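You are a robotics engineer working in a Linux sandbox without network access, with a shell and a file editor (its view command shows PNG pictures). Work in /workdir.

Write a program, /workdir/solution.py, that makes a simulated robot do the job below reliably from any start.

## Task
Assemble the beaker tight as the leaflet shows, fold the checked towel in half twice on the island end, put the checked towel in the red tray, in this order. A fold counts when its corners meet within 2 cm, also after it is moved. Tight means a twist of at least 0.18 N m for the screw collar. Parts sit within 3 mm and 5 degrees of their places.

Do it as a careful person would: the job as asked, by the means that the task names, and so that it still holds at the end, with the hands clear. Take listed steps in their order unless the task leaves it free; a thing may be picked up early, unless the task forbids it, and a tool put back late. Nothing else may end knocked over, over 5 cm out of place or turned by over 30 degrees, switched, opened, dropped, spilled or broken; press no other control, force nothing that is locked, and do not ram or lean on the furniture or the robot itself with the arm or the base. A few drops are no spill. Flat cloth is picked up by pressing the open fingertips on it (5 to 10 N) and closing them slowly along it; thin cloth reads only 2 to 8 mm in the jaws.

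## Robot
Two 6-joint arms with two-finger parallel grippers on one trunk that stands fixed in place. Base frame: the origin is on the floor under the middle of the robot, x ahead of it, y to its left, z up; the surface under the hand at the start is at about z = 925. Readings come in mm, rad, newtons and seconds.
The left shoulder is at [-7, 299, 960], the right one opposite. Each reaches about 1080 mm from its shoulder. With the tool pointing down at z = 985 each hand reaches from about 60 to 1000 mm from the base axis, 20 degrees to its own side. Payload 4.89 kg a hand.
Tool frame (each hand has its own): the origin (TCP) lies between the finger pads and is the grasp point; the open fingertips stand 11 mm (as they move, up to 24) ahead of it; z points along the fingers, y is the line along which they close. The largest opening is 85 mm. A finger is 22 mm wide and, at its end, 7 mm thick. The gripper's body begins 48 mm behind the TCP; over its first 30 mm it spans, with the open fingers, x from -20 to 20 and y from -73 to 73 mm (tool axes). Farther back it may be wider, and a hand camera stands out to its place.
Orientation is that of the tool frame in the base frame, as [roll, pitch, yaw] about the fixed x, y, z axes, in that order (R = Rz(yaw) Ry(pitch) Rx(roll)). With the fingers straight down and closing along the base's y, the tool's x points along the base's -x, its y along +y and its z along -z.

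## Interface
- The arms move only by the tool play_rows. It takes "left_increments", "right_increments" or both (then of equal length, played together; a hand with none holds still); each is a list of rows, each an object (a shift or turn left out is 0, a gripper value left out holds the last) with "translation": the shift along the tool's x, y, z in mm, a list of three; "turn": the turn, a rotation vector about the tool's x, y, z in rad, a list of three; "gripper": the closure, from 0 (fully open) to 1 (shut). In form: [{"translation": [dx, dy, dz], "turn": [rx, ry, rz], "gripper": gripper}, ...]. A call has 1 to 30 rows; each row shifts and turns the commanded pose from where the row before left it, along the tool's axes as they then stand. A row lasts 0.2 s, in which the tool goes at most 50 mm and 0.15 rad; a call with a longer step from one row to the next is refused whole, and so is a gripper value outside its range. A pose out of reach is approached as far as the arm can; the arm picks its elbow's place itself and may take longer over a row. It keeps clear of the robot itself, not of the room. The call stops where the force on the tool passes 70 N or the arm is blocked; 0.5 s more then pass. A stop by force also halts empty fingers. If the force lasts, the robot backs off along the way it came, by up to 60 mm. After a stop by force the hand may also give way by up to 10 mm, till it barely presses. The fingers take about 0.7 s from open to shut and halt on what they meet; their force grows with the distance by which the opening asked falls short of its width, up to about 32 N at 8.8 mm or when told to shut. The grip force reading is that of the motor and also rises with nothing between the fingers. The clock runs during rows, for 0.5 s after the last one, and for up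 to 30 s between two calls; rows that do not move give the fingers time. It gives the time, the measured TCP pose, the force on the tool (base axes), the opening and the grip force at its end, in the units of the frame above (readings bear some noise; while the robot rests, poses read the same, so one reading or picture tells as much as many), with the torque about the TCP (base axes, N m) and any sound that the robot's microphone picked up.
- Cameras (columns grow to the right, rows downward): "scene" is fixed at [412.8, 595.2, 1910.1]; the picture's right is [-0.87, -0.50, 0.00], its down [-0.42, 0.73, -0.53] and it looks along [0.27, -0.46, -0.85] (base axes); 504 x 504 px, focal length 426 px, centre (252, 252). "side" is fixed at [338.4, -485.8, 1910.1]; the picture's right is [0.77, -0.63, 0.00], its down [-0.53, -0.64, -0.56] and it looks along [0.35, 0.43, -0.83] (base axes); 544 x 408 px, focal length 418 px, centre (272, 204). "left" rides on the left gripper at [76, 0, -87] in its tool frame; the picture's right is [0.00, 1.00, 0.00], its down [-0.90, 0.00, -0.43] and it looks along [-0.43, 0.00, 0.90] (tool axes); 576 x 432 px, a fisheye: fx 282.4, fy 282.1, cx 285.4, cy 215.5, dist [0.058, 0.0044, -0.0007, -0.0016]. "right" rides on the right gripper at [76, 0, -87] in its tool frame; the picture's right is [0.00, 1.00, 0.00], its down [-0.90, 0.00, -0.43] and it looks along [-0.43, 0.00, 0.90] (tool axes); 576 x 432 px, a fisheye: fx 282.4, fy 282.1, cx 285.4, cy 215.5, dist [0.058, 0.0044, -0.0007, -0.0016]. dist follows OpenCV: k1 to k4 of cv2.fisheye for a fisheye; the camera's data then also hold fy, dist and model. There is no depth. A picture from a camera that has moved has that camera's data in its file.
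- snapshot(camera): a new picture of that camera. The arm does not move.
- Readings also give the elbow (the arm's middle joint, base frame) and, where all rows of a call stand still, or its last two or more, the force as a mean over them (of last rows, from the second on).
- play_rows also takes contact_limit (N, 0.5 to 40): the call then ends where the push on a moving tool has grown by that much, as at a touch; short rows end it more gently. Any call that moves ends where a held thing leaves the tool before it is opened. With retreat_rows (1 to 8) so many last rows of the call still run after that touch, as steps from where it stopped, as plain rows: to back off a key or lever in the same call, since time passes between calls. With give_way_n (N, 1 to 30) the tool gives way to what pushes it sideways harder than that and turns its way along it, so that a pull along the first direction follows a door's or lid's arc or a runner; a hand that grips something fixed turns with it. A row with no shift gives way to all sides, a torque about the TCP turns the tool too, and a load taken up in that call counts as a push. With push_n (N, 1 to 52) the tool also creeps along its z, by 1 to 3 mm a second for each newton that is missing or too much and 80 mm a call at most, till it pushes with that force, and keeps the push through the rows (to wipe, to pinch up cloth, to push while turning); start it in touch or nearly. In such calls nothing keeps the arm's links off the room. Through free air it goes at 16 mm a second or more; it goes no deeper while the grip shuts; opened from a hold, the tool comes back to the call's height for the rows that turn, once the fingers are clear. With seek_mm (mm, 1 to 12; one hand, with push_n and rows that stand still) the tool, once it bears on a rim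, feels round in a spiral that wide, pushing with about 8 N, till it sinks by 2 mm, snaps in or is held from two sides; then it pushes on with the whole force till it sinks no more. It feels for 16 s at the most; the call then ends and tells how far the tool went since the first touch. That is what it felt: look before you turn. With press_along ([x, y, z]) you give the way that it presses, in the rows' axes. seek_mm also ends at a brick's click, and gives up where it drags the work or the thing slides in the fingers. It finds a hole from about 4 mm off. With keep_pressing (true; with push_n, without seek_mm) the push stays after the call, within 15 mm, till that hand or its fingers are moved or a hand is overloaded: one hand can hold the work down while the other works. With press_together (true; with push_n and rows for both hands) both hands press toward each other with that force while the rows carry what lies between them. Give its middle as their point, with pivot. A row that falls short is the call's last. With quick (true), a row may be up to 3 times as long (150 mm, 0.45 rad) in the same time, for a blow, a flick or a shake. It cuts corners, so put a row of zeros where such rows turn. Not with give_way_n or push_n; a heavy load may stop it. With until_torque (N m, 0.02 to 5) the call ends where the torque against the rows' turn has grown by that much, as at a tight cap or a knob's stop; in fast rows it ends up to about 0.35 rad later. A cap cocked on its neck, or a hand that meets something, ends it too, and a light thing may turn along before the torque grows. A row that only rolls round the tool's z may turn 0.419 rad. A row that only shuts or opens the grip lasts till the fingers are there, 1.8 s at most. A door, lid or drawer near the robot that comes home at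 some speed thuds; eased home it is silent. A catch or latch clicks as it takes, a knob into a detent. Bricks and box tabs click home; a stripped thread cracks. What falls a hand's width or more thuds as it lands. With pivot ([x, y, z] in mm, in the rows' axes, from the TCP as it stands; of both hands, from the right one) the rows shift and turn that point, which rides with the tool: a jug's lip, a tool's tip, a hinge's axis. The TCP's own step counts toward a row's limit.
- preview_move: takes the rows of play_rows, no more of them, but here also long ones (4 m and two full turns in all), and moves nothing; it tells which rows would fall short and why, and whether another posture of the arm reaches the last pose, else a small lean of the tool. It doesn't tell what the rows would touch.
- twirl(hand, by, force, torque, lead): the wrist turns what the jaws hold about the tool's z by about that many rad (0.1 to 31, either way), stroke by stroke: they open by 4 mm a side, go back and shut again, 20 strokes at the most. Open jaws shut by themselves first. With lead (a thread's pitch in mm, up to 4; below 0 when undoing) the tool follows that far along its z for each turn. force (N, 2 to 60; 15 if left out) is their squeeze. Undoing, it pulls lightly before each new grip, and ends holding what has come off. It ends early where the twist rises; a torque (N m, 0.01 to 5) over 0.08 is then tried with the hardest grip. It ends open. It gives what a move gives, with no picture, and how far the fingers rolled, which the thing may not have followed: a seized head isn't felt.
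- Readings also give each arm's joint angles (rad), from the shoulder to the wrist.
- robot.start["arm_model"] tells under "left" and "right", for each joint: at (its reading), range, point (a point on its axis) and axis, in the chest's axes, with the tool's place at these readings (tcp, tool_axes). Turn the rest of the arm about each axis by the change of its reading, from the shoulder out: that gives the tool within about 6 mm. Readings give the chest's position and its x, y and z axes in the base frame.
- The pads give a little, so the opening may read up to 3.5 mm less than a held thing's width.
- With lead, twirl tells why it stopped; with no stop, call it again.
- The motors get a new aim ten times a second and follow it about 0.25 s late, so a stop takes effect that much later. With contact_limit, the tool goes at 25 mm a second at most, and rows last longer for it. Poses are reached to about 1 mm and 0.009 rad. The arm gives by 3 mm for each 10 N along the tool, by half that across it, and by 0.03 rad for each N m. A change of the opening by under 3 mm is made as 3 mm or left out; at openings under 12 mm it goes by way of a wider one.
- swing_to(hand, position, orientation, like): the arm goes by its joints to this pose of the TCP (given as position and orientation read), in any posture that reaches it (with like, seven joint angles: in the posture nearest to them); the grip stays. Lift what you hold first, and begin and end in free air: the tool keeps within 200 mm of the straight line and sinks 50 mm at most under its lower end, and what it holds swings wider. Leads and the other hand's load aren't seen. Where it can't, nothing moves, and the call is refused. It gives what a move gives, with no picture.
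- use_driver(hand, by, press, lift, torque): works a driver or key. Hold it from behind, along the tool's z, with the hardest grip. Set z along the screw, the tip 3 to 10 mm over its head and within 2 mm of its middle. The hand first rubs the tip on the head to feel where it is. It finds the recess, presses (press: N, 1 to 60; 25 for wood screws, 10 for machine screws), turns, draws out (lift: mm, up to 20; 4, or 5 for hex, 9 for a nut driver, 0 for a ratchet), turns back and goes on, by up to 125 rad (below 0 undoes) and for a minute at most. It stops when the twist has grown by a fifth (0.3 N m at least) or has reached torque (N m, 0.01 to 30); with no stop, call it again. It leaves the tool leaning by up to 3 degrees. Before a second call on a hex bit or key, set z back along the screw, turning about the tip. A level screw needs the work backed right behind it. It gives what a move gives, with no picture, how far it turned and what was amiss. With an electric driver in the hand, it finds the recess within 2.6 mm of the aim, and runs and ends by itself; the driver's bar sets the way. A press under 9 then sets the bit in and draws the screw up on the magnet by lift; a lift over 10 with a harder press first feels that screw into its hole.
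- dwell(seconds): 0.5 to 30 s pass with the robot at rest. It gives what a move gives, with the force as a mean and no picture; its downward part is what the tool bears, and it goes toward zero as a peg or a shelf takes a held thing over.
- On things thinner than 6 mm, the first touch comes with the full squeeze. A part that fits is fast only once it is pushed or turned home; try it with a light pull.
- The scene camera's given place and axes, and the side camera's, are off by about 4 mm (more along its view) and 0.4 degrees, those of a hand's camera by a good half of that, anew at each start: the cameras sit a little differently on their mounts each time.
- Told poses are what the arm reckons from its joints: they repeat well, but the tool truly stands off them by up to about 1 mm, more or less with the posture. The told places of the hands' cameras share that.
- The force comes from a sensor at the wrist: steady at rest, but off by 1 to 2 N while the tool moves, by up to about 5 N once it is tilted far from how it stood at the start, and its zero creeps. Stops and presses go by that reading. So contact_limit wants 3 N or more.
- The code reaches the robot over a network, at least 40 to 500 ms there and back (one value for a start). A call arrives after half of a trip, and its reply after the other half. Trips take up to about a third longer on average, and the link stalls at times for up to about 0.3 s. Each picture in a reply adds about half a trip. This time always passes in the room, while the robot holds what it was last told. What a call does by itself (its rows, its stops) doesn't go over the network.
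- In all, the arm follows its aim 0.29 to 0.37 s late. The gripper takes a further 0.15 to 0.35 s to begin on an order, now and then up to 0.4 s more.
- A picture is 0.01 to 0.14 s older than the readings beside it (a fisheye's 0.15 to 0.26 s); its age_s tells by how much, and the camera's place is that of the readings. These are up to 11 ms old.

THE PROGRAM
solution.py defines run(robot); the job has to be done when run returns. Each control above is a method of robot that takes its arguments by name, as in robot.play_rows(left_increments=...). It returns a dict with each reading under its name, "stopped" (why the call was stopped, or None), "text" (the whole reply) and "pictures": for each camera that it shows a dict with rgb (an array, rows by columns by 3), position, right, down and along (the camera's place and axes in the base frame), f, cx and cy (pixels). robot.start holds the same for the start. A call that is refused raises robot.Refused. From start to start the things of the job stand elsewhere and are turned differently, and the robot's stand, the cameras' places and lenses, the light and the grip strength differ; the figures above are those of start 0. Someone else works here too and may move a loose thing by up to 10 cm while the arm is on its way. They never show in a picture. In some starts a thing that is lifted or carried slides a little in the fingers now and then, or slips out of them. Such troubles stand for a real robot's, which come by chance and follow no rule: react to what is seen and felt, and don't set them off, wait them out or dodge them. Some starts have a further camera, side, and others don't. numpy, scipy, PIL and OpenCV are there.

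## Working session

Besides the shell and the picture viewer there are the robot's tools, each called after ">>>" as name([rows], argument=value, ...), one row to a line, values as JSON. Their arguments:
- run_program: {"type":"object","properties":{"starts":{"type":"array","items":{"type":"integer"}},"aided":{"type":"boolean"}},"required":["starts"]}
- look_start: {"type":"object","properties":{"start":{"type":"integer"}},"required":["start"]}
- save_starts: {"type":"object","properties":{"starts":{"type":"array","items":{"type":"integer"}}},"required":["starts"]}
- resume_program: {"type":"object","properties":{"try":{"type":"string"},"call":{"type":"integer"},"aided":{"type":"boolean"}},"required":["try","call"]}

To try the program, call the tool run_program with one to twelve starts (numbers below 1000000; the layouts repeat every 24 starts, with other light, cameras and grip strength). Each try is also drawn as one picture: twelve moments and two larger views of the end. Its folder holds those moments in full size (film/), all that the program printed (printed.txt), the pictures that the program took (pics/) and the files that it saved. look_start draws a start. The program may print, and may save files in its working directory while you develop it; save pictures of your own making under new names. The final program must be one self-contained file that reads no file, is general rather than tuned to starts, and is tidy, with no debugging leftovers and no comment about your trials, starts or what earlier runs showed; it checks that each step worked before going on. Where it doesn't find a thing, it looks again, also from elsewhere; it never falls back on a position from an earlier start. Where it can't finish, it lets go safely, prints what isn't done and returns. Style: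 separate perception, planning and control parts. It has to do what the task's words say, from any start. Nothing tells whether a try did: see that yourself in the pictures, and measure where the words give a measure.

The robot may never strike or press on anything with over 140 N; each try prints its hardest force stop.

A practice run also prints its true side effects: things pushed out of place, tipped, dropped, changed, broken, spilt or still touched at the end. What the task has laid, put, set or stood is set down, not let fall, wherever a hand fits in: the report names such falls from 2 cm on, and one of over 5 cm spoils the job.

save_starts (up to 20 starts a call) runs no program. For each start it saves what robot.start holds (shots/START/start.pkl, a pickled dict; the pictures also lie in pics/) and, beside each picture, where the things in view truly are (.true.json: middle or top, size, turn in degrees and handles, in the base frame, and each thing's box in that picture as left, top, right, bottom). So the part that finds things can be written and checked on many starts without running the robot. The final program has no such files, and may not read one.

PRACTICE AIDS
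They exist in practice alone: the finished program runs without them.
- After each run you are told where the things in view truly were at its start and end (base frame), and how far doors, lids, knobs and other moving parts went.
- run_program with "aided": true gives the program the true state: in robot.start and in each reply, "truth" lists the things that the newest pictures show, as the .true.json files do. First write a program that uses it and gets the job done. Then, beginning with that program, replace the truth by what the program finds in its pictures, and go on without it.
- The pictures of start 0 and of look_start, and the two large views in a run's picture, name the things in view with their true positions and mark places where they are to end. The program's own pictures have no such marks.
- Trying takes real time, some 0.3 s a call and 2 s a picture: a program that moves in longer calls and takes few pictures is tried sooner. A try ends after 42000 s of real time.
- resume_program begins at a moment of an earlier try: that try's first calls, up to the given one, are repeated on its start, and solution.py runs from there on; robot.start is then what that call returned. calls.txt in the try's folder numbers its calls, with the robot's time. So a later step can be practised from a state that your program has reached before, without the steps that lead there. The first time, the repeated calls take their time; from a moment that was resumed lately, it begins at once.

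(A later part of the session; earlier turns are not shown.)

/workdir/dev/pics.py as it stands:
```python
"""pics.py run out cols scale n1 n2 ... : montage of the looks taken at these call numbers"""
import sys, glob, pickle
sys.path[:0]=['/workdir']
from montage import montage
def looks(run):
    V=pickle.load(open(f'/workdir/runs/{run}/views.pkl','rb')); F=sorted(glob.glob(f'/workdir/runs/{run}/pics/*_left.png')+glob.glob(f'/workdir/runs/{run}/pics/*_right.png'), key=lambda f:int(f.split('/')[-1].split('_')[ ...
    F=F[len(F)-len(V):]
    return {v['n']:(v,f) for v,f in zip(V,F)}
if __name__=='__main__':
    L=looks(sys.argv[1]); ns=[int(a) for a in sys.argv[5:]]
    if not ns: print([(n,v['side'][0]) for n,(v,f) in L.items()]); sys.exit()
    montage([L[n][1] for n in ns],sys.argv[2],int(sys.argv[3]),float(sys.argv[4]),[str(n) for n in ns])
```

```bash
cd /workdir; cat dev/src/b3_flat.py dev/src/d2_towel.py; cat dev/x5.py dev/debug.py dev/debug_towel.py
```

```text
@dataclass
class Quad:
    """Four corners on the island, anticlockwise from the near right one."""
    corners: np.ndarray

    @property
    def centre(self):
        return self.corners.mean(axis=0)

    @property
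    def forward(self):
        return unit(self.corners[1] + self.corners[2] - self.corners[0] - self.corners[3])

    @property
    def leftward(self):
        return np.cross(Z, self.forward)

    @property
    def size(self):
        sides = norm(np.roll(self.corners, -1, axis=0) - self.corners)
        return (sides[:2] + sides[2:]) / 2

    def outside(self, points):
        """How far the points lie outside; below 0 inside."""
        sides = np.roll(self.corners, -1, axis=0) - self.corners
        return np.max([(points - corner) @ unit(np.cross(side, Z)) for corner, side in zip(self.corners, sides)], axis=0)


class PlanView:
    """The island from above at one height, put together from several views."""

    def __init__(self, views, z, cell=2.0, low=(220, -850), high=(1120, 700)):
        self.views, self.z, self.cell = views, z, cell
        xs, ys = np.arange(low[0], high[0], cell), np.arange(low[1], high[1], cell)
        self.places = np.stack(np.broadcast_arrays(xs[:, None], ys[None], z), axis=-1).astype(np.float32)
        self.uv = [view.project(self.places) for view in views]
        self.seen = np.array([sample(view.sees(), uv) > 0.5 for view, uv in zip(views, self.uv)])

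    def where(self, test):
        """The cells that pass the test in most of the views that show them."""
        votes = np.array([sample(np.float32(test(view)), uv) for view, uv in zip(self.views, self.uv)])
        return np.uint8((votes * self.seen).sum(axis=0) > 0.51 * self.seen.sum(axis=0))

    def tidied(self, mask, operation, width):
        disc = cv2.getStructuringElement(cv2.MORPH_ELLIPSE, (int(width / self.cell) | 1,) * 2)
        return cv2.morphologyEx(mask, operation, disc, borderType=cv2.BORDER_CONSTANT, borderValue=0)

    @staticmethod
    def largest(mask):
        labels, count = ndimage.label(mask)
        return labels == np.bincount(labels.ravel())[1:].argmax() + 1 if count else np.zeros(mask.shape, bool)

    def rectangle(self, mask):
        corners = cv2.boxPoints(cv2.minAreaRect(np.ascontiguousarray(self.places[mask][:, :2])))
        offsets = corners - corners.mean(axis=0)
        corners = corners[np.argsort(np.arctan2(offsets[:, 1], offsets[:, 0]))]
        first = np.argmin([(corners[k] + corners[k - 1])[0] - (corners[k - 2] + corners[k - 3])[0] for k in range(4)])
        return Quad(np.c_[np.roll(corners, -first, axis=0), np.full(4, self.z)])


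BOARD_TOP = TABLE + 12
TRAY_RIM = TABLE + 35
TRAY_SIZE = (214, 294)
TOWEL_SIZE = np.array([297.0, 417.0])


def find_board(views):
    plan = PlanView(views, BOARD_TOP)
    wood = plan.where(lambda view: (np.abs(view.red - view.blue - 0.55) < 0.22) & (view.blue < -0.2) & (view.red > 0.08))
    wood = plan.tidied(wood, cv2.MORPH_OPEN, 10) > 0
    if plan.largest(wood).sum() * plan.cell ** 2 < 20000:
        return None
    core = plan.rectangle(plan.largest(wood))
    longer = Quad(core.corners + np.outer([-70, 70, 70, -70], core.forward))
    return plan.rectangle(wood & (longer.outside(plan.places) < 0))


def find_clutter(views):
    """Points on the heap of orange cloth beside the board."""
    plan = PlanView(views, TABLE + 25, 8.0)
    heap = plan.tidied(plan.where(lambda view: (view.red > 0.28) & (view.blue < -0.4)), cv2.MORPH_OPEN, 24)
    return plan.places[plan.tidied(heap, cv2.MORPH_ERODE, 24) > 0] + 20 * Z


def long_axis(tray):
    """The way along the tray that leads away from the robot."""
    axis = tray.forward if tray.size[0] > tray.size[1] else tray.leftward
    return axis * np.sign(axis[0])


def find_tray(views, way=None):
    """The tray's rim. Where a way along it is given, the end in that way may be hidden."""
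    plan = PlanView(views, TRAY_RIM)
    red = plan.tidied(plan.where(lambda view: (view.red > 0.3) & (view.blue > -0.3 * view.red)), cv2.MORPH_OPEN, 4)
    red = plan.largest(plan.tidied(red, cv2.MORPH_CLOSE, 10))
    if red.sum() * plan.cell ** 2 < 8000:
        return None
    tray = plan.rectangle(red)
    if way is not None:
        axis = max((tray.forward, tray.leftward, -tray.forward, -tray.leftward), key=lambda axis: axis @ way)
        runs = tray.corners @ axis
        tray = Quad(tray.corners + np.outer((runs > runs.mean()) * (TRAY_SIZE[1] - np.ptp(runs)), axis))
    return tray if np.abs(np.sort(tray.size) - TRAY_SIZE).max() < 18 else None


@dataclass
class Cloth(Quad):
    """The towel's outline. fill is the share of the four corners' area that it covers, stray what lies outside."""
    fill: float
    stray: float
    whole: bool

    @property
    def folds(self):
        """How often it is folded in half: 0, 1 or 2; None where it lies otherwise."""
        if self.fill > 0.92 and self.stray < 16:
            for folds, size in enumerate((self.size, self.size * [2, 1], np.sort(self.size) * 2)):
                if np.abs(size - TOWEL_SIZE).max() < 24:
                    return folds
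        return None


def stripes_in(plan):
    """The cells that show the towel's green stripes."""
    green = plan.where(lambda view: (np.minimum(-view.red, -view.blue) > 0.13) & (view.light > -0.9) & (view.blue > -0.6))
    return plan.tidied(green, cv2.MORPH_OPEN, 3)


def find_corner(views, corner, ways, lengths):
    """The towel's corner near a supposed one, or None. Its two edges run off the given ways, flat for such lengths."""
    plan = PlanView(views, corner[2], 1.0, corner - 200, corner + 200)
    runs = (plan.places[stripes_in(plan) > 0] - corner) @ np.transpose(ways)
    runs = runs[np.all((runs > -30) & (runs < lengths), axis=1)]
    flat = [np.sort(runs[runs[:, 1 - k] > 30, k]) for k in (0, 1)]
    if min(map(len, flat)) < 200:
        return None
    shift = np.array([side[8] - 1 for side in flat])
    return corner + shift @ np.array(ways) if np.abs(shift).max() < 20 else None


def find_towel(views, z=TABLE + 2):
    plan = PlanView(views, z, 1.5)
    stripes = stripes_in(plan)
    cloth = plan.largest(plan.tidied(stripes, cv2.MORPH_CLOSE, 44))
    if cloth.sum() * plan.cell ** 2 < 8000:
        return None
    frame, points = plan.rectangle(cloth), plan.places[cloth & (stripes > 0)]
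    lines = []
    for start, end in zip(frame.corners, np.roll(frame.corners, -1, axis=0)):
        along = unit(end - start)
        out = np.cross(along, Z)
        u, v = (points - start) @ along, (points - start) @ out
        bins = np.int32(u / norm(end - start) * max(3, int(norm(end - start) / 38)) * 0.999)
        ends = np.array([(u[bins == k][v[bins == k].argmax()], v[bins == k].max()) for k in np.unique(bins)])
        slope = np.median([(b[1] - a[1]) / (b[0] - a[0]) for a in ends for b in ends if b[0] > a[0] + 25])
        offset = np.median(ends[:, 1] - slope * ends[:, 0]) + plan.cell / 2
        normal = out - slope * along
        lines.append(np.r_[normal[:2], normal @ (start + offset * out)])
    pairs = [np.array([lines[k - 1], lines[k]]) for k in range(4)]
    quad = Quad(np.array([at_height(np.linalg.solve(pair[:, :2], pair[:, 2]), z) for pair in pairs]))
    depth = quad.outside(plan.places)
    return Cloth(quad.corners, cloth[depth < -12].mean(), max(0.0, np.percentile(depth[cloth], 99.9)),
                 plan.seen.any(axis=0)[np.abs(depth) < 8].mean() > 0.97)



class Folder:
    """Folds the towel and lays it in the tray."""

    def __init__(self, rig, scene):
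        self.rig, self.scene = rig, scene
        self.around = np.array([720.0, 50, TABLE])

    def finish(self):
        """Look at the towel and do the step that it calls for, till it lies folded in the tray."""
        steps = {0: self.fold_away, 1: self.fold_across, 2: self.lay_in_tray}
        for _ in range(9):
            towel = self.survey()
            if towel.folds == 2 and self.scene.tray.outside(towel.corners).max() < 0:
                return
            if towel.folds is None:
                raise Trouble('the towel lies crumpled')
            try:
                steps[towel.folds](towel)
            except Trouble:
                self.put_back()
        raise Trouble('the towel does not get folded and into the tray')

    def go(self, hand, goal, step=45.0):
        if hand.pose.p[2] < TABLE + 110:
            hand.rise(TABLE + 120 - hand.pose.p[2])
        hand.travel(goal, max(TABLE + 120, cruising_height(hand.pose.p, goal.p, 30, self.scene.obstacles())), step)

    def park(self, hand):
        self.go(hand, Pose(at_height(hand.arm.points[0] + 340 * X, 1230), pointing_down()))

    def look_at(self, target):
        """Look down on a place with the nearer hand, once the other one is out of its way."""
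        hand, other = sorted((self.rig.left, self.rig.right), key=lambda one: norm(one.arm.points[0] - target))
        goal = looking_at(at_height(target, TABLE), 0, 400, hand.mount, hand.arm, 0.2, 0.36)
        if abs(other.pose.p[1] - goal.p[1]) < 300 or (other.pose.p - goal.p)[1] * other.arm.points[0][1] < 0:
            self.park(other)
        self.go(hand, goal)
        return hand.look()

    def survey(self):
        """Look from above, from elsewhere if need be, and give the towel's outline; the tray is noted too."""
        for shift in (0 * X, -120 * X, 100 * X, 200 * Y, -200 * Y):
            middle = np.clip(self.around + shift, [450, -250, 0], [820, 300, TABLE])
            views = [self.look_at(middle + aside * Y) for aside in (-170, 170)]
            self.scene.tray = find_tray(views) or self.scene.tray
            towel = find_towel(views)
            if towel:
                self.around = towel.centre
                if towel.whole and self.scene.tray:
                    return towel
        raise Trouble('the towel or the tray is not to be seen')

    def carry(self, ways, step):
        """Take hands with cloth in them through lists of poses."""
        if not self.rig.follow(ways, step) or min(hand.opening for hand in ways) < 0.8:
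            raise Trouble('the towel has left the fingers')

    def pinch(self, pinches):
        """Press the open fingertips on the towel's edge, and slowly close the outer one toward the inner one."""
        rig = self.rig
        for hand, pinch in pinches.items():
            hand.set_opening(pinch.opening)
            self.go(hand, pinch.astride(100))
        rig.follow({hand: [pinch.astride(35)] for hand, pinch in pinches.items()}, 20)
        for hand, pinch in pinches.items():
            seen = find_corner([hand.look()], pinch.corner, (pinch.across, pinch.along), (110, 130))
            if seen is None:
                raise Trouble('the towel is not where it was')
            pinch.corner = seen if pinch.slant else seen + (pinch.corner - seen) @ pinch.along * pinch.along
        for height in (22, 18, 6):
            rig.follow({hand: [pinch.astride(height + pinch.layers)] for hand, pinch in pinches.items()}, 8)
        rig.play({hand: [STILL] * 8 for hand in pinches}, push_n=10)
        self.tell(pinches)
        for _ in range(3):
            if rig.play({hand: self.closing(pinch, hand.opening) for hand, pinch in pinches.items()}, push_n=10):
                break
        self.tell(pinches)
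        rig.set_openings(pinches, 0)

    def tell(self, pinches):
        for hand, pinch in pinches.items():
            s = np.sign(hand.pose.R[:, 1] @ pinch.inward)
            tip = lambda s: hand.pose(np.array([0, s * hand.opening / 2, tip_ahead(hand.opening)]))
            F = hand.read('ft_force')
            M = 1000 * hand.read('moment') @ np.cross(pinch.inward, Z)
            DEBUG('    tips', hand.opening, 'inner z', tip(s)[2] - TABLE, 'outer z', tip(-s)[2] - TABLE, 'slid', (tip(s) - pinch.point) @ pinch.inward, 'Fz', F[2], 'Fin', F @ pinch.inward, 'M', M)

    @staticmethod
    def closing(pinch, opening):
        openings = np.linspace(max(min(opening, pinch.opening), 12), 12, int((pinch.opening - 12) / 3.3) + 1)
        rows = rows_along([pinch.astride(0, width) for width in np.r_[openings, 5]])
        return [dict(row, gripper=closure(width)) for row, width in zip(rows, np.r_[openings[1:], 0])] + [STILL] * 3

    def let_go(self, strokes):
        """Open the fingers, stroke the end of the cloth out with them, and press it flat."""
        rig = self.rig
        rig.set_openings(strokes, 30)
        rig.follow({hand: [hand.pose.shifted(stroke)] for hand, stroke in strokes.items()}, 8)
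        rig.play({hand: [STILL] * 7 for hand in strokes}, push_n=7)
        rig.follow({hand: [hand.pose.shifted(100 * Z)] for hand in strokes}, 15)

    def put_back(self):
        """Lower what the fingers still hold, and open them."""
        for hand in (self.rig.left, self.rig.right):
            if 0.8 < hand.opening < 20:
                hand.move(hand.pose.shifted((TABLE + 40 - hand.pose.p[2]) * Z), step=10, contact_limit=5)
            hand.set_opening(50)
            hand.rise(60)

    def fold(self, pinches, length, drag):
        """Pinch an edge, draw the towel straight, and lay that edge on the opposite one."""
        self.pinch(pinches)
        first = next(iter(pinches.values()))
        inward, run = first.inward, length - first.taken + 2
        low, spread = 10 + 12 * first.layers, 4 * (len(pinches) - 1)
        for pinch in pinches.values():
            pinch.corner = pinch.corner - spread * pinch.along
        self.carry({hand: [pinch.pose(low + 6, -10)] for hand, pinch in pinches.items()}, 8)
        self.carry({hand: [pinch.pose(low, -drag)] for hand, pinch in pinches.items()}, 10)
        self.around = self.around + (length / 4 - drag) * inward
        self.carry({hand: [pinch.pose(height, ahead - drag) for ahead, height in rising(run)]
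                    for hand, pinch in pinches.items()}, 12)
        views, ends = [hand.look() for hand in pinches], {}
        for hand, pinch in pinches.items():
            start = pinch.point - drag * inward
            supposed = start + run * inward - pinch.inset * pinch.along
            seen = find_corner(views, supposed, (-inward, pinch.along), (run / 2 - 40, 140))
            end = (supposed if seen is None else seen) + pinch.inset * pinch.along
            ends[hand] = end - (length + 2 - (end - start) @ inward) * inward
        self.carry({hand: [tips_at(ends[hand] + ahead * inward, height, inward, pinch.side)
                           for ahead, height in landing(run, 4 + 4 * pinch.layers)] for hand, pinch in pinches.items()}, 9)
        self.let_go({hand: (pinch.taken + 11) * inward - 1.5 * spread * pinch.along for hand, pinch in pinches.items()})

    def fold_away(self, towel):
        """The first fold: the near edge onto the far one, after the towel is drawn out from beside the board."""
        inward, corners = towel.forward, towel.corners
        pinches = {self.rig.right: Pinch(corners[0], inward, towel.leftward, 18, -1, 48, 1),
                   self.rig.left: Pinch(corners[3], inward, -towel.leftward, 18, 1, 48, 1)}
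        beside = (corners[1] - self.scene.board.corners[3]) @ inward
        drag = np.clip(min(beside - 20, corners[[0, 3], 0].min() - 270), 50, 300)
        self.fold(pinches, towel.size[0], drag)

    def fold_across(self, towel):
        """The second fold: the right end onto the left one, after that is drawn clear of the tray."""
        corners = towel.corners
        hand, other = sorted((self.rig.left, self.rig.right),
                             key=lambda one: norm((corners - one.arm.points[0])[:, :2]).max())
        self.park(other)
        pinch = Pinch(corners[1], towel.leftward, -towel.forward, towel.size[0] / 2 - 5, 1, 60, 2)
        self.fold({hand: pinch}, towel.size[1], 70)

    def lay_in_tray(self, towel):
        """Take the folded towel by its four corners and lay it lengthwise in the tray."""
        hand, scene = self.rig.left, self.scene
        self.park(self.rig.right)
        pinch = Pinch(towel.corners[2], -towel.leftward, -towel.forward, 0, -1, 80, 4, np.pi / 4)
        self.pinch({hand: pinch})
        transfer = Transfer(pinch)
        self.carry({hand: transfer.lifting()[:1]}, 8)
        self.carry({hand: transfer.lifting()[1:]}, 12)
        for _ in range(2):
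            poses = [within_reach(pose, hand.arm) for pose in transfer.laying(scene.tray)]
            hand.travel(poses[0], poses[0].p[2], 15)
            scene.tray = find_tray([hand.look()], long_axis(scene.tray)) or scene.tray
        self.around = scene.tray.centre
        self.carry({hand: poses[1:]}, 8)
        self.let_go({hand: (pinch.taken + 5) * hand.pose.R[:, 1] * np.sign(hand.pose.R[0, 1]) * -1})

def run(robot):
    """free-form towel trials; pops 'folder call code' from dev/queue.txt"""
    import fcntl
    with open('/workdir/dev/queue.txt', 'r+') as f:
        lines = f.read().splitlines(); line = lines[0]
        f.seek(0); f.truncate(); f.write('\n'.join(lines[1:]) + '\n')
    folder, n, code = line.split(None, 2)
    rig, scene = RESUME(robot, folder, n)
    DEBUG(line)
    G = globals(); G.update(rig=rig, scene=scene, job=Folder(rig, scene))
    exec(open('/workdir/dev/lab.py').read(), G)
    exec(code, G)


# ---- development hooks (not part of the final program)
import pickle, time, traceback, functools, os
np.set_printoptions(precision=1, suppress=True, linewidth=200)
_LOG = open('log.txt', 'w'); _T = {}; _STATE = {'n': 0, 'rig': None, 'scene': None}; _CHECK = {}
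_NAMES = {'cup': 'beaker cup', 'handle ring': 'handle ring', 'spout': 'spout', 'screw collar': 'screw collar', 'cover': 'spout cover'}
def _fmt(a):
    if isinstance(a, (float, np.floating)): return f'{a:.2f}'
    if isinstance(a, Pose): return f'{a.p} tilt {np.degrees(angle_between(a.axis, Z)):.0f}'
    if isinstance(a, Shape): return a.name
    if isinstance(a, Cloth): return f'{a.corners[:, :2].round().astype(int).tolist()} size {a.size} fill {a.fill:.2f} stray {a.stray:.0f} whole {a.whole}'
    if isinstance(a, Quad): return f'{a.corners[:, :2].round().astype(int).tolist()}'
    if isinstance(a, (tuple, list)): return '(' + ', '.join(_fmt(x) for x in a[:6]) + ')'
    if isinstance(a, Hand): return a.side
    if isinstance(a, (View, Grip)): return type(a).__name__
    return str(a)[:160]
def DEBUG(*a):
    rig = _STATE['rig']
    print(f"{_STATE['n']:4} {rig.reading['time'] if rig else 0:6.1f}", *[_fmt(x) for x in a], file=_LOG, flush=True)
def _err(shape, pose):
    t = _T.get(_NAMES.get(shape.name))
    if not t or pose is None: return ''
    return f"err {pose([0, 0, -27 if shape is RING else -shape.height / 2]) - t['centre']} truetilt {t['tilt']}"
class _Spy:
    def __init__(s, robot): s.robot, s.start, s.Refused = robot, robot.start, robot.Refused
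    def __getattr__(s, name):
        def call(**k):
            r = getattr(s.robot, name)(**k); _STATE['n'] += 1
            if name == 'snapshot':
                for t in r.get('truth') or []: _T[t['name']] = t
            else:
                heard = [l for l in r['text'].splitlines() if l.startswith('heard')]
                stop = r['stopped'] if r['stopped'] and 'as much as was asked' not in r['stopped'] else ''
                if heard or stop: DEBUG('  !!', stop[:90], *heard)
                if k.get('push_n', 0) > 30 and not k['right_increments'][0] == {}: DEBUG('    twist', r['right_moment'][2], 'z', r['right_position'][2])
            return r
        return call
def _wrap(cls, name, after=None):
    f = getattr(cls, name, None)
    if f is None: return
    @functools.wraps(f)
    def g(s, *a, **k):
        try: r = f(s, *a, **k)
        except Trouble as e:
            if not getattr(e, 'told', 0): DEBUG('TROUBLE in', name, e); e.told = 1
            raise
        if after: after(s, r, *a, **k)
        else: DEBUG(name, *a, '->', r)
        return r
    setattr(cls, name, g)
_SHAPES = {s.name: s for s in (CUP, RING, SPOUT, COLLAR, COVER, POST)}
def _plain(a):
    if isinstance(a, Shape): return ('@Shape', a.name)
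    if isinstance(a, (Pose, Quad)): return ('@obj', type(a).__name__, _plain(vars(a)))
    if isinstance(a, dict): return ('@dict', [(_plain(k), _plain(v)) for k, v in a.items()])
    if isinstance(a, list): return [_plain(x) for x in a]
    return a
def _back(a):
    if isinstance(a, tuple) and a and isinstance(a[0], str):
        if a[0] == '@Shape': return _SHAPES[a[1]]
        if a[0] == '@obj': return globals()[a[1]](**_back(a[2]))
        if a[0] == '@dict': return {_back(k): _back(v) for k, v in a[1]}
    return [_back(x) for x in a] if isinstance(a, list) else a
def CHECK(tag):
    rig = _STATE['rig']
    _CHECK[_STATE['n']] = _plain(dict(scene=vars(_STATE['scene']), start={k: v for k, v in _STATE['start'].items() if k not in ('pictures', 'truth')},
                                      hands={h.side: [h.mount, h.cast] for h in (rig.left, rig.right)}))
    pickle.dump(_CHECK, open('check.pkl', 'wb')); DEBUG('== CHECK', tag)
def RESUME(robot, folder=None, n=None):
    """dev/resume.txt: try folder and call number"""
    if folder is None: folder, n = open('/workdir/dev/resume.txt').read().split()
    checks = pickle.load(open(f'/workdir/runs/{folder}/check.pkl', 'rb'))
    state = _back(checks[max(k for k in checks if k <= int(n))])
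    now, robot.start = robot.start, state['start']
    rig, scene = Rig(robot), Scene()
    rig.reading = now; _STATE['n'] = int(n); vars(scene).update(state['scene'])
    for h in (rig.left, rig.right): h.mount, h.cast = state['hands'][h.side]
    return rig, scene
def _hook(cls, key):
    init = cls.__init__
    def g(s, *a):
        init(s, *a); _STATE[key] = s
        if key == 'rig': _STATE['start'] = a[0].start
    cls.__init__ = g
_hook(Rig, 'rig'); _hook(Scene, 'scene')
_VIEWS = []
def _looked(s, v):
    v.n = _STATE['n']
    _VIEWS.append(dict(n=v.n, side=s.side, tool=(v.tool.p, v.tool.R), opening=s.opening, mount=None if s.mount is None else (s.mount.p, s.mount.R), cast=s.cast, truth=dict(_T)))
_wrap(Hand, 'look', _looked)
_wrap(Finder, 'search', lambda s, r, *a, **k: DEBUG('  search', s.shape, *r, _err(s.shape, r[0])))
_wrap(Finder, 'follow', lambda s, r, *a, **k: DEBUG('  follow', s.shape, *r, _err(s.shape, r[0])))
_wrap(Finder, 'support', lambda s, r, p: DEBUG('  support', s.shape, r, _err(s.shape, p)))
_wrap(Finder, 'refine_held', lambda s, r, p, tool, *a, **k: DEBUG('  held', s.shape, r[1], 'moved', tool.R.T @ (r[0](s.shape.middle) - p(s.shape.middle)), np.degrees(tool.R.T @ rotvec(r[0].R @ p.R.T)), _err(s.shape, r[0])))
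_settled = Finder.settled
def _settled_log(s, pose):
    import sys
    r = _settled(s, pose)
    if sys._getframe(1).f_code.co_name == 'fit': DEBUG('  sits', s.shape, r[1], 'off', r[0].p - pose.p, 'tilt', np.degrees(angle_between(r[0].axis, Z)), _err(s.shape, r[0]))
    return r
Finder.settled = _settled_log
_wrap(Handler, 'take', lambda s, r, shape, *a, **k: DEBUG('take', shape, 'opening', s.hand.opening, 'lean', np.degrees(angle_between(s.hand.pose.axis, -Z))))
_wrap(Handler, 'lower_onto', lambda s, r, *a, **k: DEBUG('  lowered', r))
for _n in ('survey', 'stand_cup_aside', 'fit', 'tighten', 'close_cover'):
    _wrap(Assembler, _n, lambda s, r, *a, _n=_n: CHECK(_n + ' ' + ' '.join(map(_fmt, a))))
if 'Folder' in globals(): exec(open('/workdir/dev/debug_towel.py').read())
_run = run
def run(robot):
    t0 = time.time()
    try: _run(_Spy(robot))
    except Exception: DEBUG('CRASH'); traceback.print_exc(file=_LOG); print(traceback.format_exc().splitlines()[-1])
    DEBUG('end; real s', time.time() - t0)
    pickle.dump(_VIEWS, open('views.pkl', 'wb'))
def _towel():
    t = _T.get('checked towel')
    if not t: return ''
    C = np.array(t['own_corners']); d = lambda a, b: round(float(norm(C[a] - C[b])))
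    return f"true {C[3].round().astype(int).tolist()} {(C[:3] - C[3]).round().astype(int).tolist()} d03 {d(0,3)} d12 {d(1,2)} max {max(d(a, b) for a in range(4) for b in range(4))} top {t['top_z']}"
_wrap(Folder, 'survey', lambda s, r, *a, **k: (DEBUG('survey folds', r.folds, r), DEBUG('   ', _towel()), CHECK('towel')))
_wrap(Folder, 'pinch', lambda s, r, p, *a, **k: DEBUG('pinch', *[x for h in p for x in (h, h.opening, h.pose(24 * Z) - TABLE * Z)]))
_wrap(Folder, 'carry', lambda s, r, p, *a, **k: DEBUG('  carry', *[x for h in p for x in (h.opening, h.pose(24 * Z) - TABLE * Z)]))
for _n in ('fold_away', 'fold_across', 'lay_in_tray'): _wrap(Folder, _n, lambda *a, **k: None)
_find_corner = find_corner
def find_corner(views, corner, *a):
    r = _find_corner(views, corner, *a)
    t = _T.get('checked towel'); near = ''
    if t and r is not None:
        C = np.array(t['own_corners']); near = (r - C[np.argmin(norm(C - r) + 3 * C[:, 2])])
    DEBUG('  corner', corner[:2], '->', None if r is None else r[:2], 'err', near); return r
_find_tray = find_tray
def find_tray(*a):
    r = _find_tray(*a); t = _T.get('red tray')
    DEBUG('  tray', r and r.size, 'err', r and t and (r.centre - t['centre'])[:2]); return r
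```

```bash
cd /workdir; tail -n 100 runs/051_start0/log.txt | cut -c1-260 | tail -n 100 | head -n 100; tail -n 8 runs/051_start0/calls.txt | cut -c1-200
```

```text
 126  248.2 slid w 86.10 tips (3.40, 2.80) F [ 1.9 -0.1  6.7] M [  30. -210.  -10.]
 128  249.1 slid: gap 17 rel [[-1, -3, 3], [-3, -6, 4], [0, -9, 14]] z3 -6 top 19 open 0.27 w 86.1
 131  252.3 at edge: gap 17 rel [[-2, -3, 4], [-3, -6, 5], [-1, -8, 15]] z3 -9 top 15 open 0.27 w 85.2
 132  252.3 35 0 -50 0 [ 1.2  0.2  2.2  2.6  2.1 -0.4]
left hand would fall short: row 1, 2 (row 1: joint 6 at its end (1 is at the shoulder); short by 100.0 mm and 2.199 rad; another posture of the arm reaches the last pose)
 133  252.3 35 0 -50 3.14 [1.2 0.2 2.2 2.6 2.1 2.8]
every row is in reach
 134  252.3 35 0 50 0 [ 1.2 -0.   2.4  2.7  2.1 -0.5]
left hand would fall short: row 1, 2 (row 1: joint 6 at its end (1 is at the shoulder); short by 43.0 mm and 2.112 rad; another posture of the arm reaches the last pose)
 135  252.3 35 0 50 3.14 [ 1.2 -0.   2.4  2.7  2.1  2.6]
every row is in reach
 136  252.3 35 0 150 0 [ 1.  -0.3  2.7  2.7  2.1 -0.7]
left hand would fall short: row 1, 2 (row 1: joint 6 at its end (1 is at the shoulder); short by 56.0 mm and 2.025 rad; another posture of the arm reaches the last pose)
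 137  252.3 35 0 150 3.14 [ 1.  -0.3  2.7  2.7  2.1  2.5]
every row is in reach
 138  252.3 35 0 250 0 None
left hand would fall short: row 1, 2 (row 1: joint 6 at its end (1 is at the shoulder); short by 106.0 mm and 1.902 rad; another posture of the arm reaches the last pose)
 139  252.3 35 0 250 3.14 None
left hand would fall short: row 2 (row 2: the arm would meet the robot's body; short by 58.0 mm and 0.0 rad; another posture of the arm reaches the last pose)
 140  252.3 35 -30 -50 0 [ 1.1  0.1  2.4  3.   1.9 -1. ]
left hand would fall short: row 1, 2 (row 1: joint 6 at its end (1 is at the shoulder); short by 91.0 mm and 1.676 rad; another posture of the arm reaches the last pose)
 141  252.3 35 -30 -50 3.14 [1.1 0.1 2.4 3.  1.9 2.1]
every row is in reach
 142  252.3 35 -30 50 0 [ 1.  -0.1  2.6  3.1  1.8 -1.2]
left hand would fall short: row 1, 2 (row 1: joint 6 at its end (1 is at the shoulder); short by 38.0 mm and 1.588 rad; another posture of the arm reaches the last pose)
 143  252.3 35 -30 50 3.14 [ 1.  -0.1  2.6  3.1  1.8  2. ]
every row is in reach
 144  252.3 35 -30 150 0 None
left hand would fall short: row 1, 2 (row 1: joint 6 at its end (1 is at the shoulder); short by 48.0 mm and 1.466 rad; no clear posture reaches the last pose from here; it does with the tool turned by [0.14, 0.227, 0.0] rad about the base axes)
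 145  252.3 35 -30 150 3.14 None
left hand would fall short: row 2 (row 2: the arm would meet the robot's body; short by 39.0 mm and 0.0 rad; no clear posture reaches the last pose from here; it does with the tool turned by [-0.14, -0.227, 0.0] rad about the base axes)
 146  252.3 35 -30 250 0 None
left hand would fall short: row 1, 2 (row 1: joint 6 at its end (1 is at the shoulder); short by 82.0 mm and 1.239 rad; no clear posture reaches the last pose from here; it does with the tool turned by [0.192, -0.105, 0.157] rad about the base axes)
 147  252.3 35 -30 250 3.14 None
left hand would fall short: row 2 (row 2: the arm would meet the robot's body; short by 120.0 mm and 0.0 rad; no clear posture reaches the last pose from here; it does with the tool turned by [0.192, -0.105, 0.157] rad about the base axes)
 148  252.3 45 0 -50 0 [ 1.3  0.3  2.2  2.7  2.3 -0.4]
left hand would fall short: row 1, 2 (row 1: joint 6 at its end (1 is at the shoulder); short by 99.0 mm and 2.147 rad; another posture of the arm reaches the last pose)
 149  252.3 45 0 -50 3.14 [1.3 0.3 2.2 2.7 2.3 2.8]
every row is in reach
 150  252.3 45 0 50 0 [ 1.2  0.1  2.5  2.9  2.3 -0.4]
left hand would fall short: row 1, 2 (row 1: joint 6 at its end (1 is at the shoulder); short by 42.0 mm and 2.077 rad; another posture of the arm reaches the last pose)
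 151  252.3 45 0 50 3.14 [1.2 0.1 2.5 2.9 2.3 2.7]
every row is in reach
 152  252.3 45 0 150 0 [ 1.1 -0.2  2.7  3.   2.3 -0.6]
left hand would fall short: row 1, 2 (row 1: joint 6 at its end (1 is at the shoulder); short by 54.0 mm and 1.972 rad; another posture of the arm reaches the last pose)
 153  252.3 45 0 150 3.14 [ 1.1 -0.2  2.7  3.   2.3  2.5]
every row is in reach
 154  252.3 45 0 250 0 None
left hand would fall short: row 1, 2 (row 1: joint 6 at its end (1 is at the shoulder); short by 100.0 mm and 1.798 rad; another posture of the arm reaches the last pose)
 155  252.3 45 0 250 3.14 None
left hand would fall short: row 2 (row 2: the arm would meet the robot's body; short by 102.0 mm and 0.0 rad; another posture of the arm reaches the last pose)
 156  252.3 45 -30 -50 0 [ 1.2  0.2  2.4  3.3  2.  -1.1]
left hand would fall short: row 1, 2 (row 1: joint 6 at its end (1 is at the shoulder); short by 89.0 mm and 1.658 rad; another posture of the arm reaches the last pose)
 157  252.3 45 -30 -50 3.14 [1.2 0.2 2.4 3.3 2.  2.1]
every row is in reach
 158  252.3 45 -30 50 0 [ 1.1  0.   2.7  3.4  1.9 -1.2]
left hand would fall short: row 1, 2 (row 1: joint 6 at its end (1 is at the shoulder); short by 37.0 mm and 1.553 rad; another posture of the arm reaches the last pose)
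 159  252.3 45 -30 50 3.14 [1.1 0.  2.7 3.4 1.9 2. ]
every row is in reach
 160  252.3 45 -30 150 0 None
left hand would fall short: row 1, 2 (row 1: joint 6 at its end (1 is at the shoulder); short by 45.0 mm and 1.396 rad; another posture of the arm reaches the last pose)
 161  252.3 45 -30 150 3.14 None
left hand would fall short: row 2 (row 2: the arm would meet the robot's body; short by 93.0 mm and 0.0 rad; another posture of the arm reaches the last pose)
 162  252.3 45 -30 250 0 None
left hand would fall short: row 1, 2 (row 1: joint 6 at its end (1 is at the shoulder); short by 71.0 mm and 1.082 rad; no clear posture reaches the last pose from here; it does with the tool turned by [0.314, -0.192, 0.367] rad about the base axes)
 163  252.3 45 -30 250 3.14 None
left hand would fall short: row 1, 2 (row 1: the arm would meet the robot's body; short by 3.0 mm and 0.017 rad; no clear posture reaches the last pose from here; it does with the tool turned by [0.314, -0.192, 0.367] rad about the base axes)
 164  252.3 60 0 -50 0 [ 1.4  0.4  2.2  2.9  2.6 -0.3]
left hand would fall short: row 1, 2 (row 1: joint 6 at its end (1 is at the shoulder); short by 95.0 mm and 2.077 rad; another posture of the arm reaches the last pose)
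 165  252.3 60 0 -50 3.14 [1.4 0.4 2.2 2.9 2.6 2.8]
every row is in reach
 166  252.3 60 0 50 0 [ 1.4  0.3  2.5  3.1  2.6 -0.4]
left hand would fall short: row 1, 2 (row 1: joint 6 at its end (1 is at the shoulder); short by 41.0 mm and 1.99 rad; another posture of the arm reaches the last pose)
 167  252.3 60 0 50 3.14 [1.4 0.3 2.5 3.1 2.6 2.7]
every row is in reach
 168  252.3 60 0 150 0 [ 1.3  0.2  2.8  3.4  2.5 -0.6]
left hand would fall short: row 1, 2 (row 1: joint 6 at its end (1 is at the shoulder); short by 52.0 mm and 1.885 rad; another posture of the arm reaches the last pose)
 169  252.3 60 0 150 3.14 [1.3 0.2 2.8 3.4 2.5 2.6]
every row is in reach
 170  252.3 60 0 250 0 None
left hand would fall short: row 1, 2 (row 1: joint 6 at its end (1 is at the shoulder); short by 92.0 mm and 1.658 rad; another posture of the arm reaches the last pose)
 171  252.3 60 0 250 3.14 None
left hand would fall short: row 2 (row 2: the arm would meet the robot's body; short by 171.0 mm and 0.0 rad; another posture of the arm reaches the last pose)
 172  252.3 60 -30 -50 0 [ 1.3  0.5  2.4  3.8  2.2 -1.1]
left hand would fall short: row 1, 2 (row 1: joint 6 at its end (1 is at the shoulder); short by 84.0 mm and 1.588 rad; another posture of the arm reaches the last pose)
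 173  252.3 60 -30 -50 3.14 [1.3 0.4 2.4 3.8 2.2 2. ]
every row is in reach
 174  252.3 60 -30 50 0 [ 1.1  0.4  2.7  4.1  2.1 -1.2]
left hand would fall short: row 1, 2 (row 1: joint 6 at its end (1 is at the shoulder); short by 35.0 mm and 1.466 rad; another posture of the arm reaches the last pose)
 175  252.3 60 -30 50 3.14 [1.1 0.4 2.7 4.1 2.1 1.9]
every row is in reach
 176  252.3 60 -30 150 0 None
left hand would fall short: row 1, 2 (row 1: joint 6 at its end (1 is at the shoulder); short by 41.0 mm and 1.257 rad; no clear posture reaches the last pose from here; it does with the tool turned by [0.14, 0.227, 0.0] rad about the base axes)
 177  252.3 60 -30 150 3.14 None
left hand would fall short: row 2 (row 2: the arm would meet the robot's body; short by 171.0 mm and 0.0 rad; no clear posture reaches the last pose from here; it does with the tool turned by [0.14, 0.227, 0.0] rad about the base axes)
 178  252.3 60 -30 250 0 None
left hand would fall short: row 1, 2 (row 1: the arm would meet the robot's body; short by 44.0 mm and 0.663 rad; no clear posture reaches the last pose from here; it does with the tool turned by [0.349, 0.227, 0.314] rad about the base axes)
 179  252.3 60 -30 250 3.14 None
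left hand would fall short: row 1, 2 (row 1: the arm can't take that pose from this posture; short by 22.0 mm and 0.14 rad; no clear posture reaches the last pose from here; it does with the tool turned by [0.349, 0.227, 0.314] rad about the base axes)
 179  252.3 end; real s 142.51
172 258.3 s preview_move
173 258.4 s preview_move
174 258.5 s preview_move
175 258.7 s preview_move
176 258.8 s preview_move
177 258.9 s preview_move
178 259.1 s preview_move
179 259.2 s preview_move
```

```bash
cd /workdir; sed -n 120,134p runs/051_start0/calls.txt; cat dev/src/b0_shapes.py; cat dev/m.py
```

```text
120 235.1 s snapshot
121 237.5 s play_rows
122 238.4 s play_rows
123 240.2 s play_rows
124 242.1 s play_rows
125 244.6 s play_rows
126 248.2 s play_rows
127 249.1 s play_rows
128 249.2 s snapshot
129 251.4 s play_rows
130 252.3 s play_rows
131 252.5 s snapshot
132 252.7 s preview_move
133 252.8 s preview_move
134 252.9 s preview_move

# ======================================================================================================
# Shapes: the gripper and the things of the job, each as a list of convex pieces
# ======================================================================================================

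WIDEST = 85.2
PAD_HALF_WIDTH = 11.0
PAD_THICKNESS = 7.0


def tip_ahead(opening):
    """How far the fingertips stand ahead of the TCP."""
    return float(np.interp(opening, [15, 36, 58, 72, 85], [24, 23, 20, 16.5, 10.5]))


def box(xs, ys, zs):
    return np.array([[x, y, z] for x in xs for y in ys for z in zs], float)


def gripper_pieces(opening):
    """The fingers, their links and the palm, in the tool frame."""
    gap, tip = opening / 2, tip_ahead(opening)
    pieces = [box([-30, 30], [-42, 42], [-60, -78])]
    for side in (-1, 1):
        root = box([-14, 14], side * np.array([gap - 1, gap + 16]), [tip - 39])
        pieces += [box([-PAD_HALF_WIDTH, PAD_HALF_WIDTH], side * np.array([gap, gap + PAD_THICKNESS]), [tip - 38, tip]),
                   box([-8, 8], side * np.array([gap, gap + 13]), [tip - 38, tip - 7]),
                   np.vstack([root, box([-20, 20], side * np.array([0.8 * gap, 0.4 * gap + 50]), [-46]),
                              box([-20, 20], side * np.array([10, 73]), [-68])])]
    return pieces


def circle(radius, z, count=32):
    turn = np.linspace(0, 2 * np.pi, count, endpoint=False)
    return np.c_[radius * np.cos(turn), radius * np.sin(turn), np.full(count, z)]


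def lathe(*profile):
    return [np.vstack([circle(*a), circle(*b)]) for a, b in zip(profile, profile[1:]) if a[1] != b[1]]


def rod(path, radius):
    """A round rod along a path that lies in the x-z plane."""
    path, section = np.array(path, float), circle(radius, 0, 12)
    across = np.cross(unit(np.gradient(path, axis=0)), Y)
    rims = [point + section[:, :1] * side + section[:, 1:2] * Y for point, side in zip(path, across)]
    return [np.vstack(pair) for pair in zip(rims, rims[1:])]


def band(inner, outer, top, bottom):
    corners = np.stack([circle(r, z) for r in (inner, outer) for z in (top, bottom)], axis=1)
    return [np.vstack([corners[k - 1], corners[k]]) for k in range(len(corners))]


def handle_path(side):
    bend = [(43 + 14 * np.sin(a), -18.5 + 14 * np.cos(a)) for a in np.linspace(0, np.pi / 2, 4)]
    return [(side * r, 0, z) for r, z in [(29, -4.5), (39, -4.5), *bend, (56.7, -25), (56.4, -49)]]


@dataclass(eq=False)
class Shape:
    """A rigid thing. Its origin is the middle of its top, its z axis points up when it stands."""
    name: str
    tint: str
    pieces: list
    tilts: tuple = (0,)
    round: bool = True
    hole: float = 0.0
    sure: float = 0.42

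    def __post_init__(self):
        self.points = np.unique(np.vstack(self.pieces).round(3), axis=0)
        self.height = -self.points[:, 2].min()
        self.middle = np.array([0, 0, -self.height / 2])


CUP = Shape('cup', 'teal', lathe((22.7, 0), (23.2, -20.5), (27, -20.5), (27.9, -23), (27.7, -50), (27.2, -78),
                                 (26.6, -104), (25.8, -107)), sure=0.3)
RING = Shape('handle ring', 'yellow', band(24.3, 30, 0, -8.5) + rod(handle_path(-1), 4.5) + rod(handle_path(1), 4.5),
             tilts=(0, 55), round=False)
SPOUT = Shape('spout', 'white', lathe((5.5, 0), (7.1, -2), (7.25, -17), (12, -22), (14.5, -29.5), (22.5, -29.5),
                                      (22.5, -32), (19.3, -32), (18.2, -40)), tilts=(0, 33))
COLLAR = Shape('screw collar', 'teal', lathe((26.1, 0), (26.4, -7), (28.8, -7), (28.8, -21.5)), tilts=(0, 19), hole=15.2)
COVER = Shape('cover', 'clear', lathe((19, 0), (24.3, -3), (27.3, -8), (27.9, -14), (28, -44)), tilts=(0, 19))
POST = Shape('post', 'white', lathe((24, 0), (26, -2), (25.8, -53)))

# The heights of the parts' tops over that of the cup: as they are put on, and of the collar once it is tight.
SEATS = {RING: -12.0, SPOUT: 32.0, COLLAR: 13.5, COVER: 47.0}
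MOUTHS = {RING: (24.0, 8.5, 20.5), SPOUT: (-18.2, 40, 8), COLLAR: (23.5, 21.5, 9), COVER: (26.5, 44, 7)}
TIGHT_COLLAR = 9.0
COLLAR_STEP_WIDTH, COLLAR_STEP_HEIGHT = 52.5, 7.0

"""m.py run[:i,j,..] ... : montage of looks (by index) into v/a.png; options c=cols s=scale"""
import sys, glob; sys.path[:0]=['/workdir','/workdir/dev']
from pics import looks; from montage import montage
F=[];N=[];c=3;s=1.0
for a in sys.argv[1:]:
    if a[:2]=='c=': c=int(a[2:]); continue
    if a[:2]=='s=': s=float(a[2:]); continue
    r,_,ix=a.partition(':'); r=glob.glob(f'/workdir/runs/{r}*')[0].split('/')[-1]
    L=looks(r); ns=sorted(L); ns=[ns[int(i)] for i in ix.split(',')] if ix else ns
    F+=[L[n][1] for n in ns]; N+=[f'{r[:3]}:{n}' for n in ns]
montage(F,'/workdir/v/a.png',c,s,N)
```

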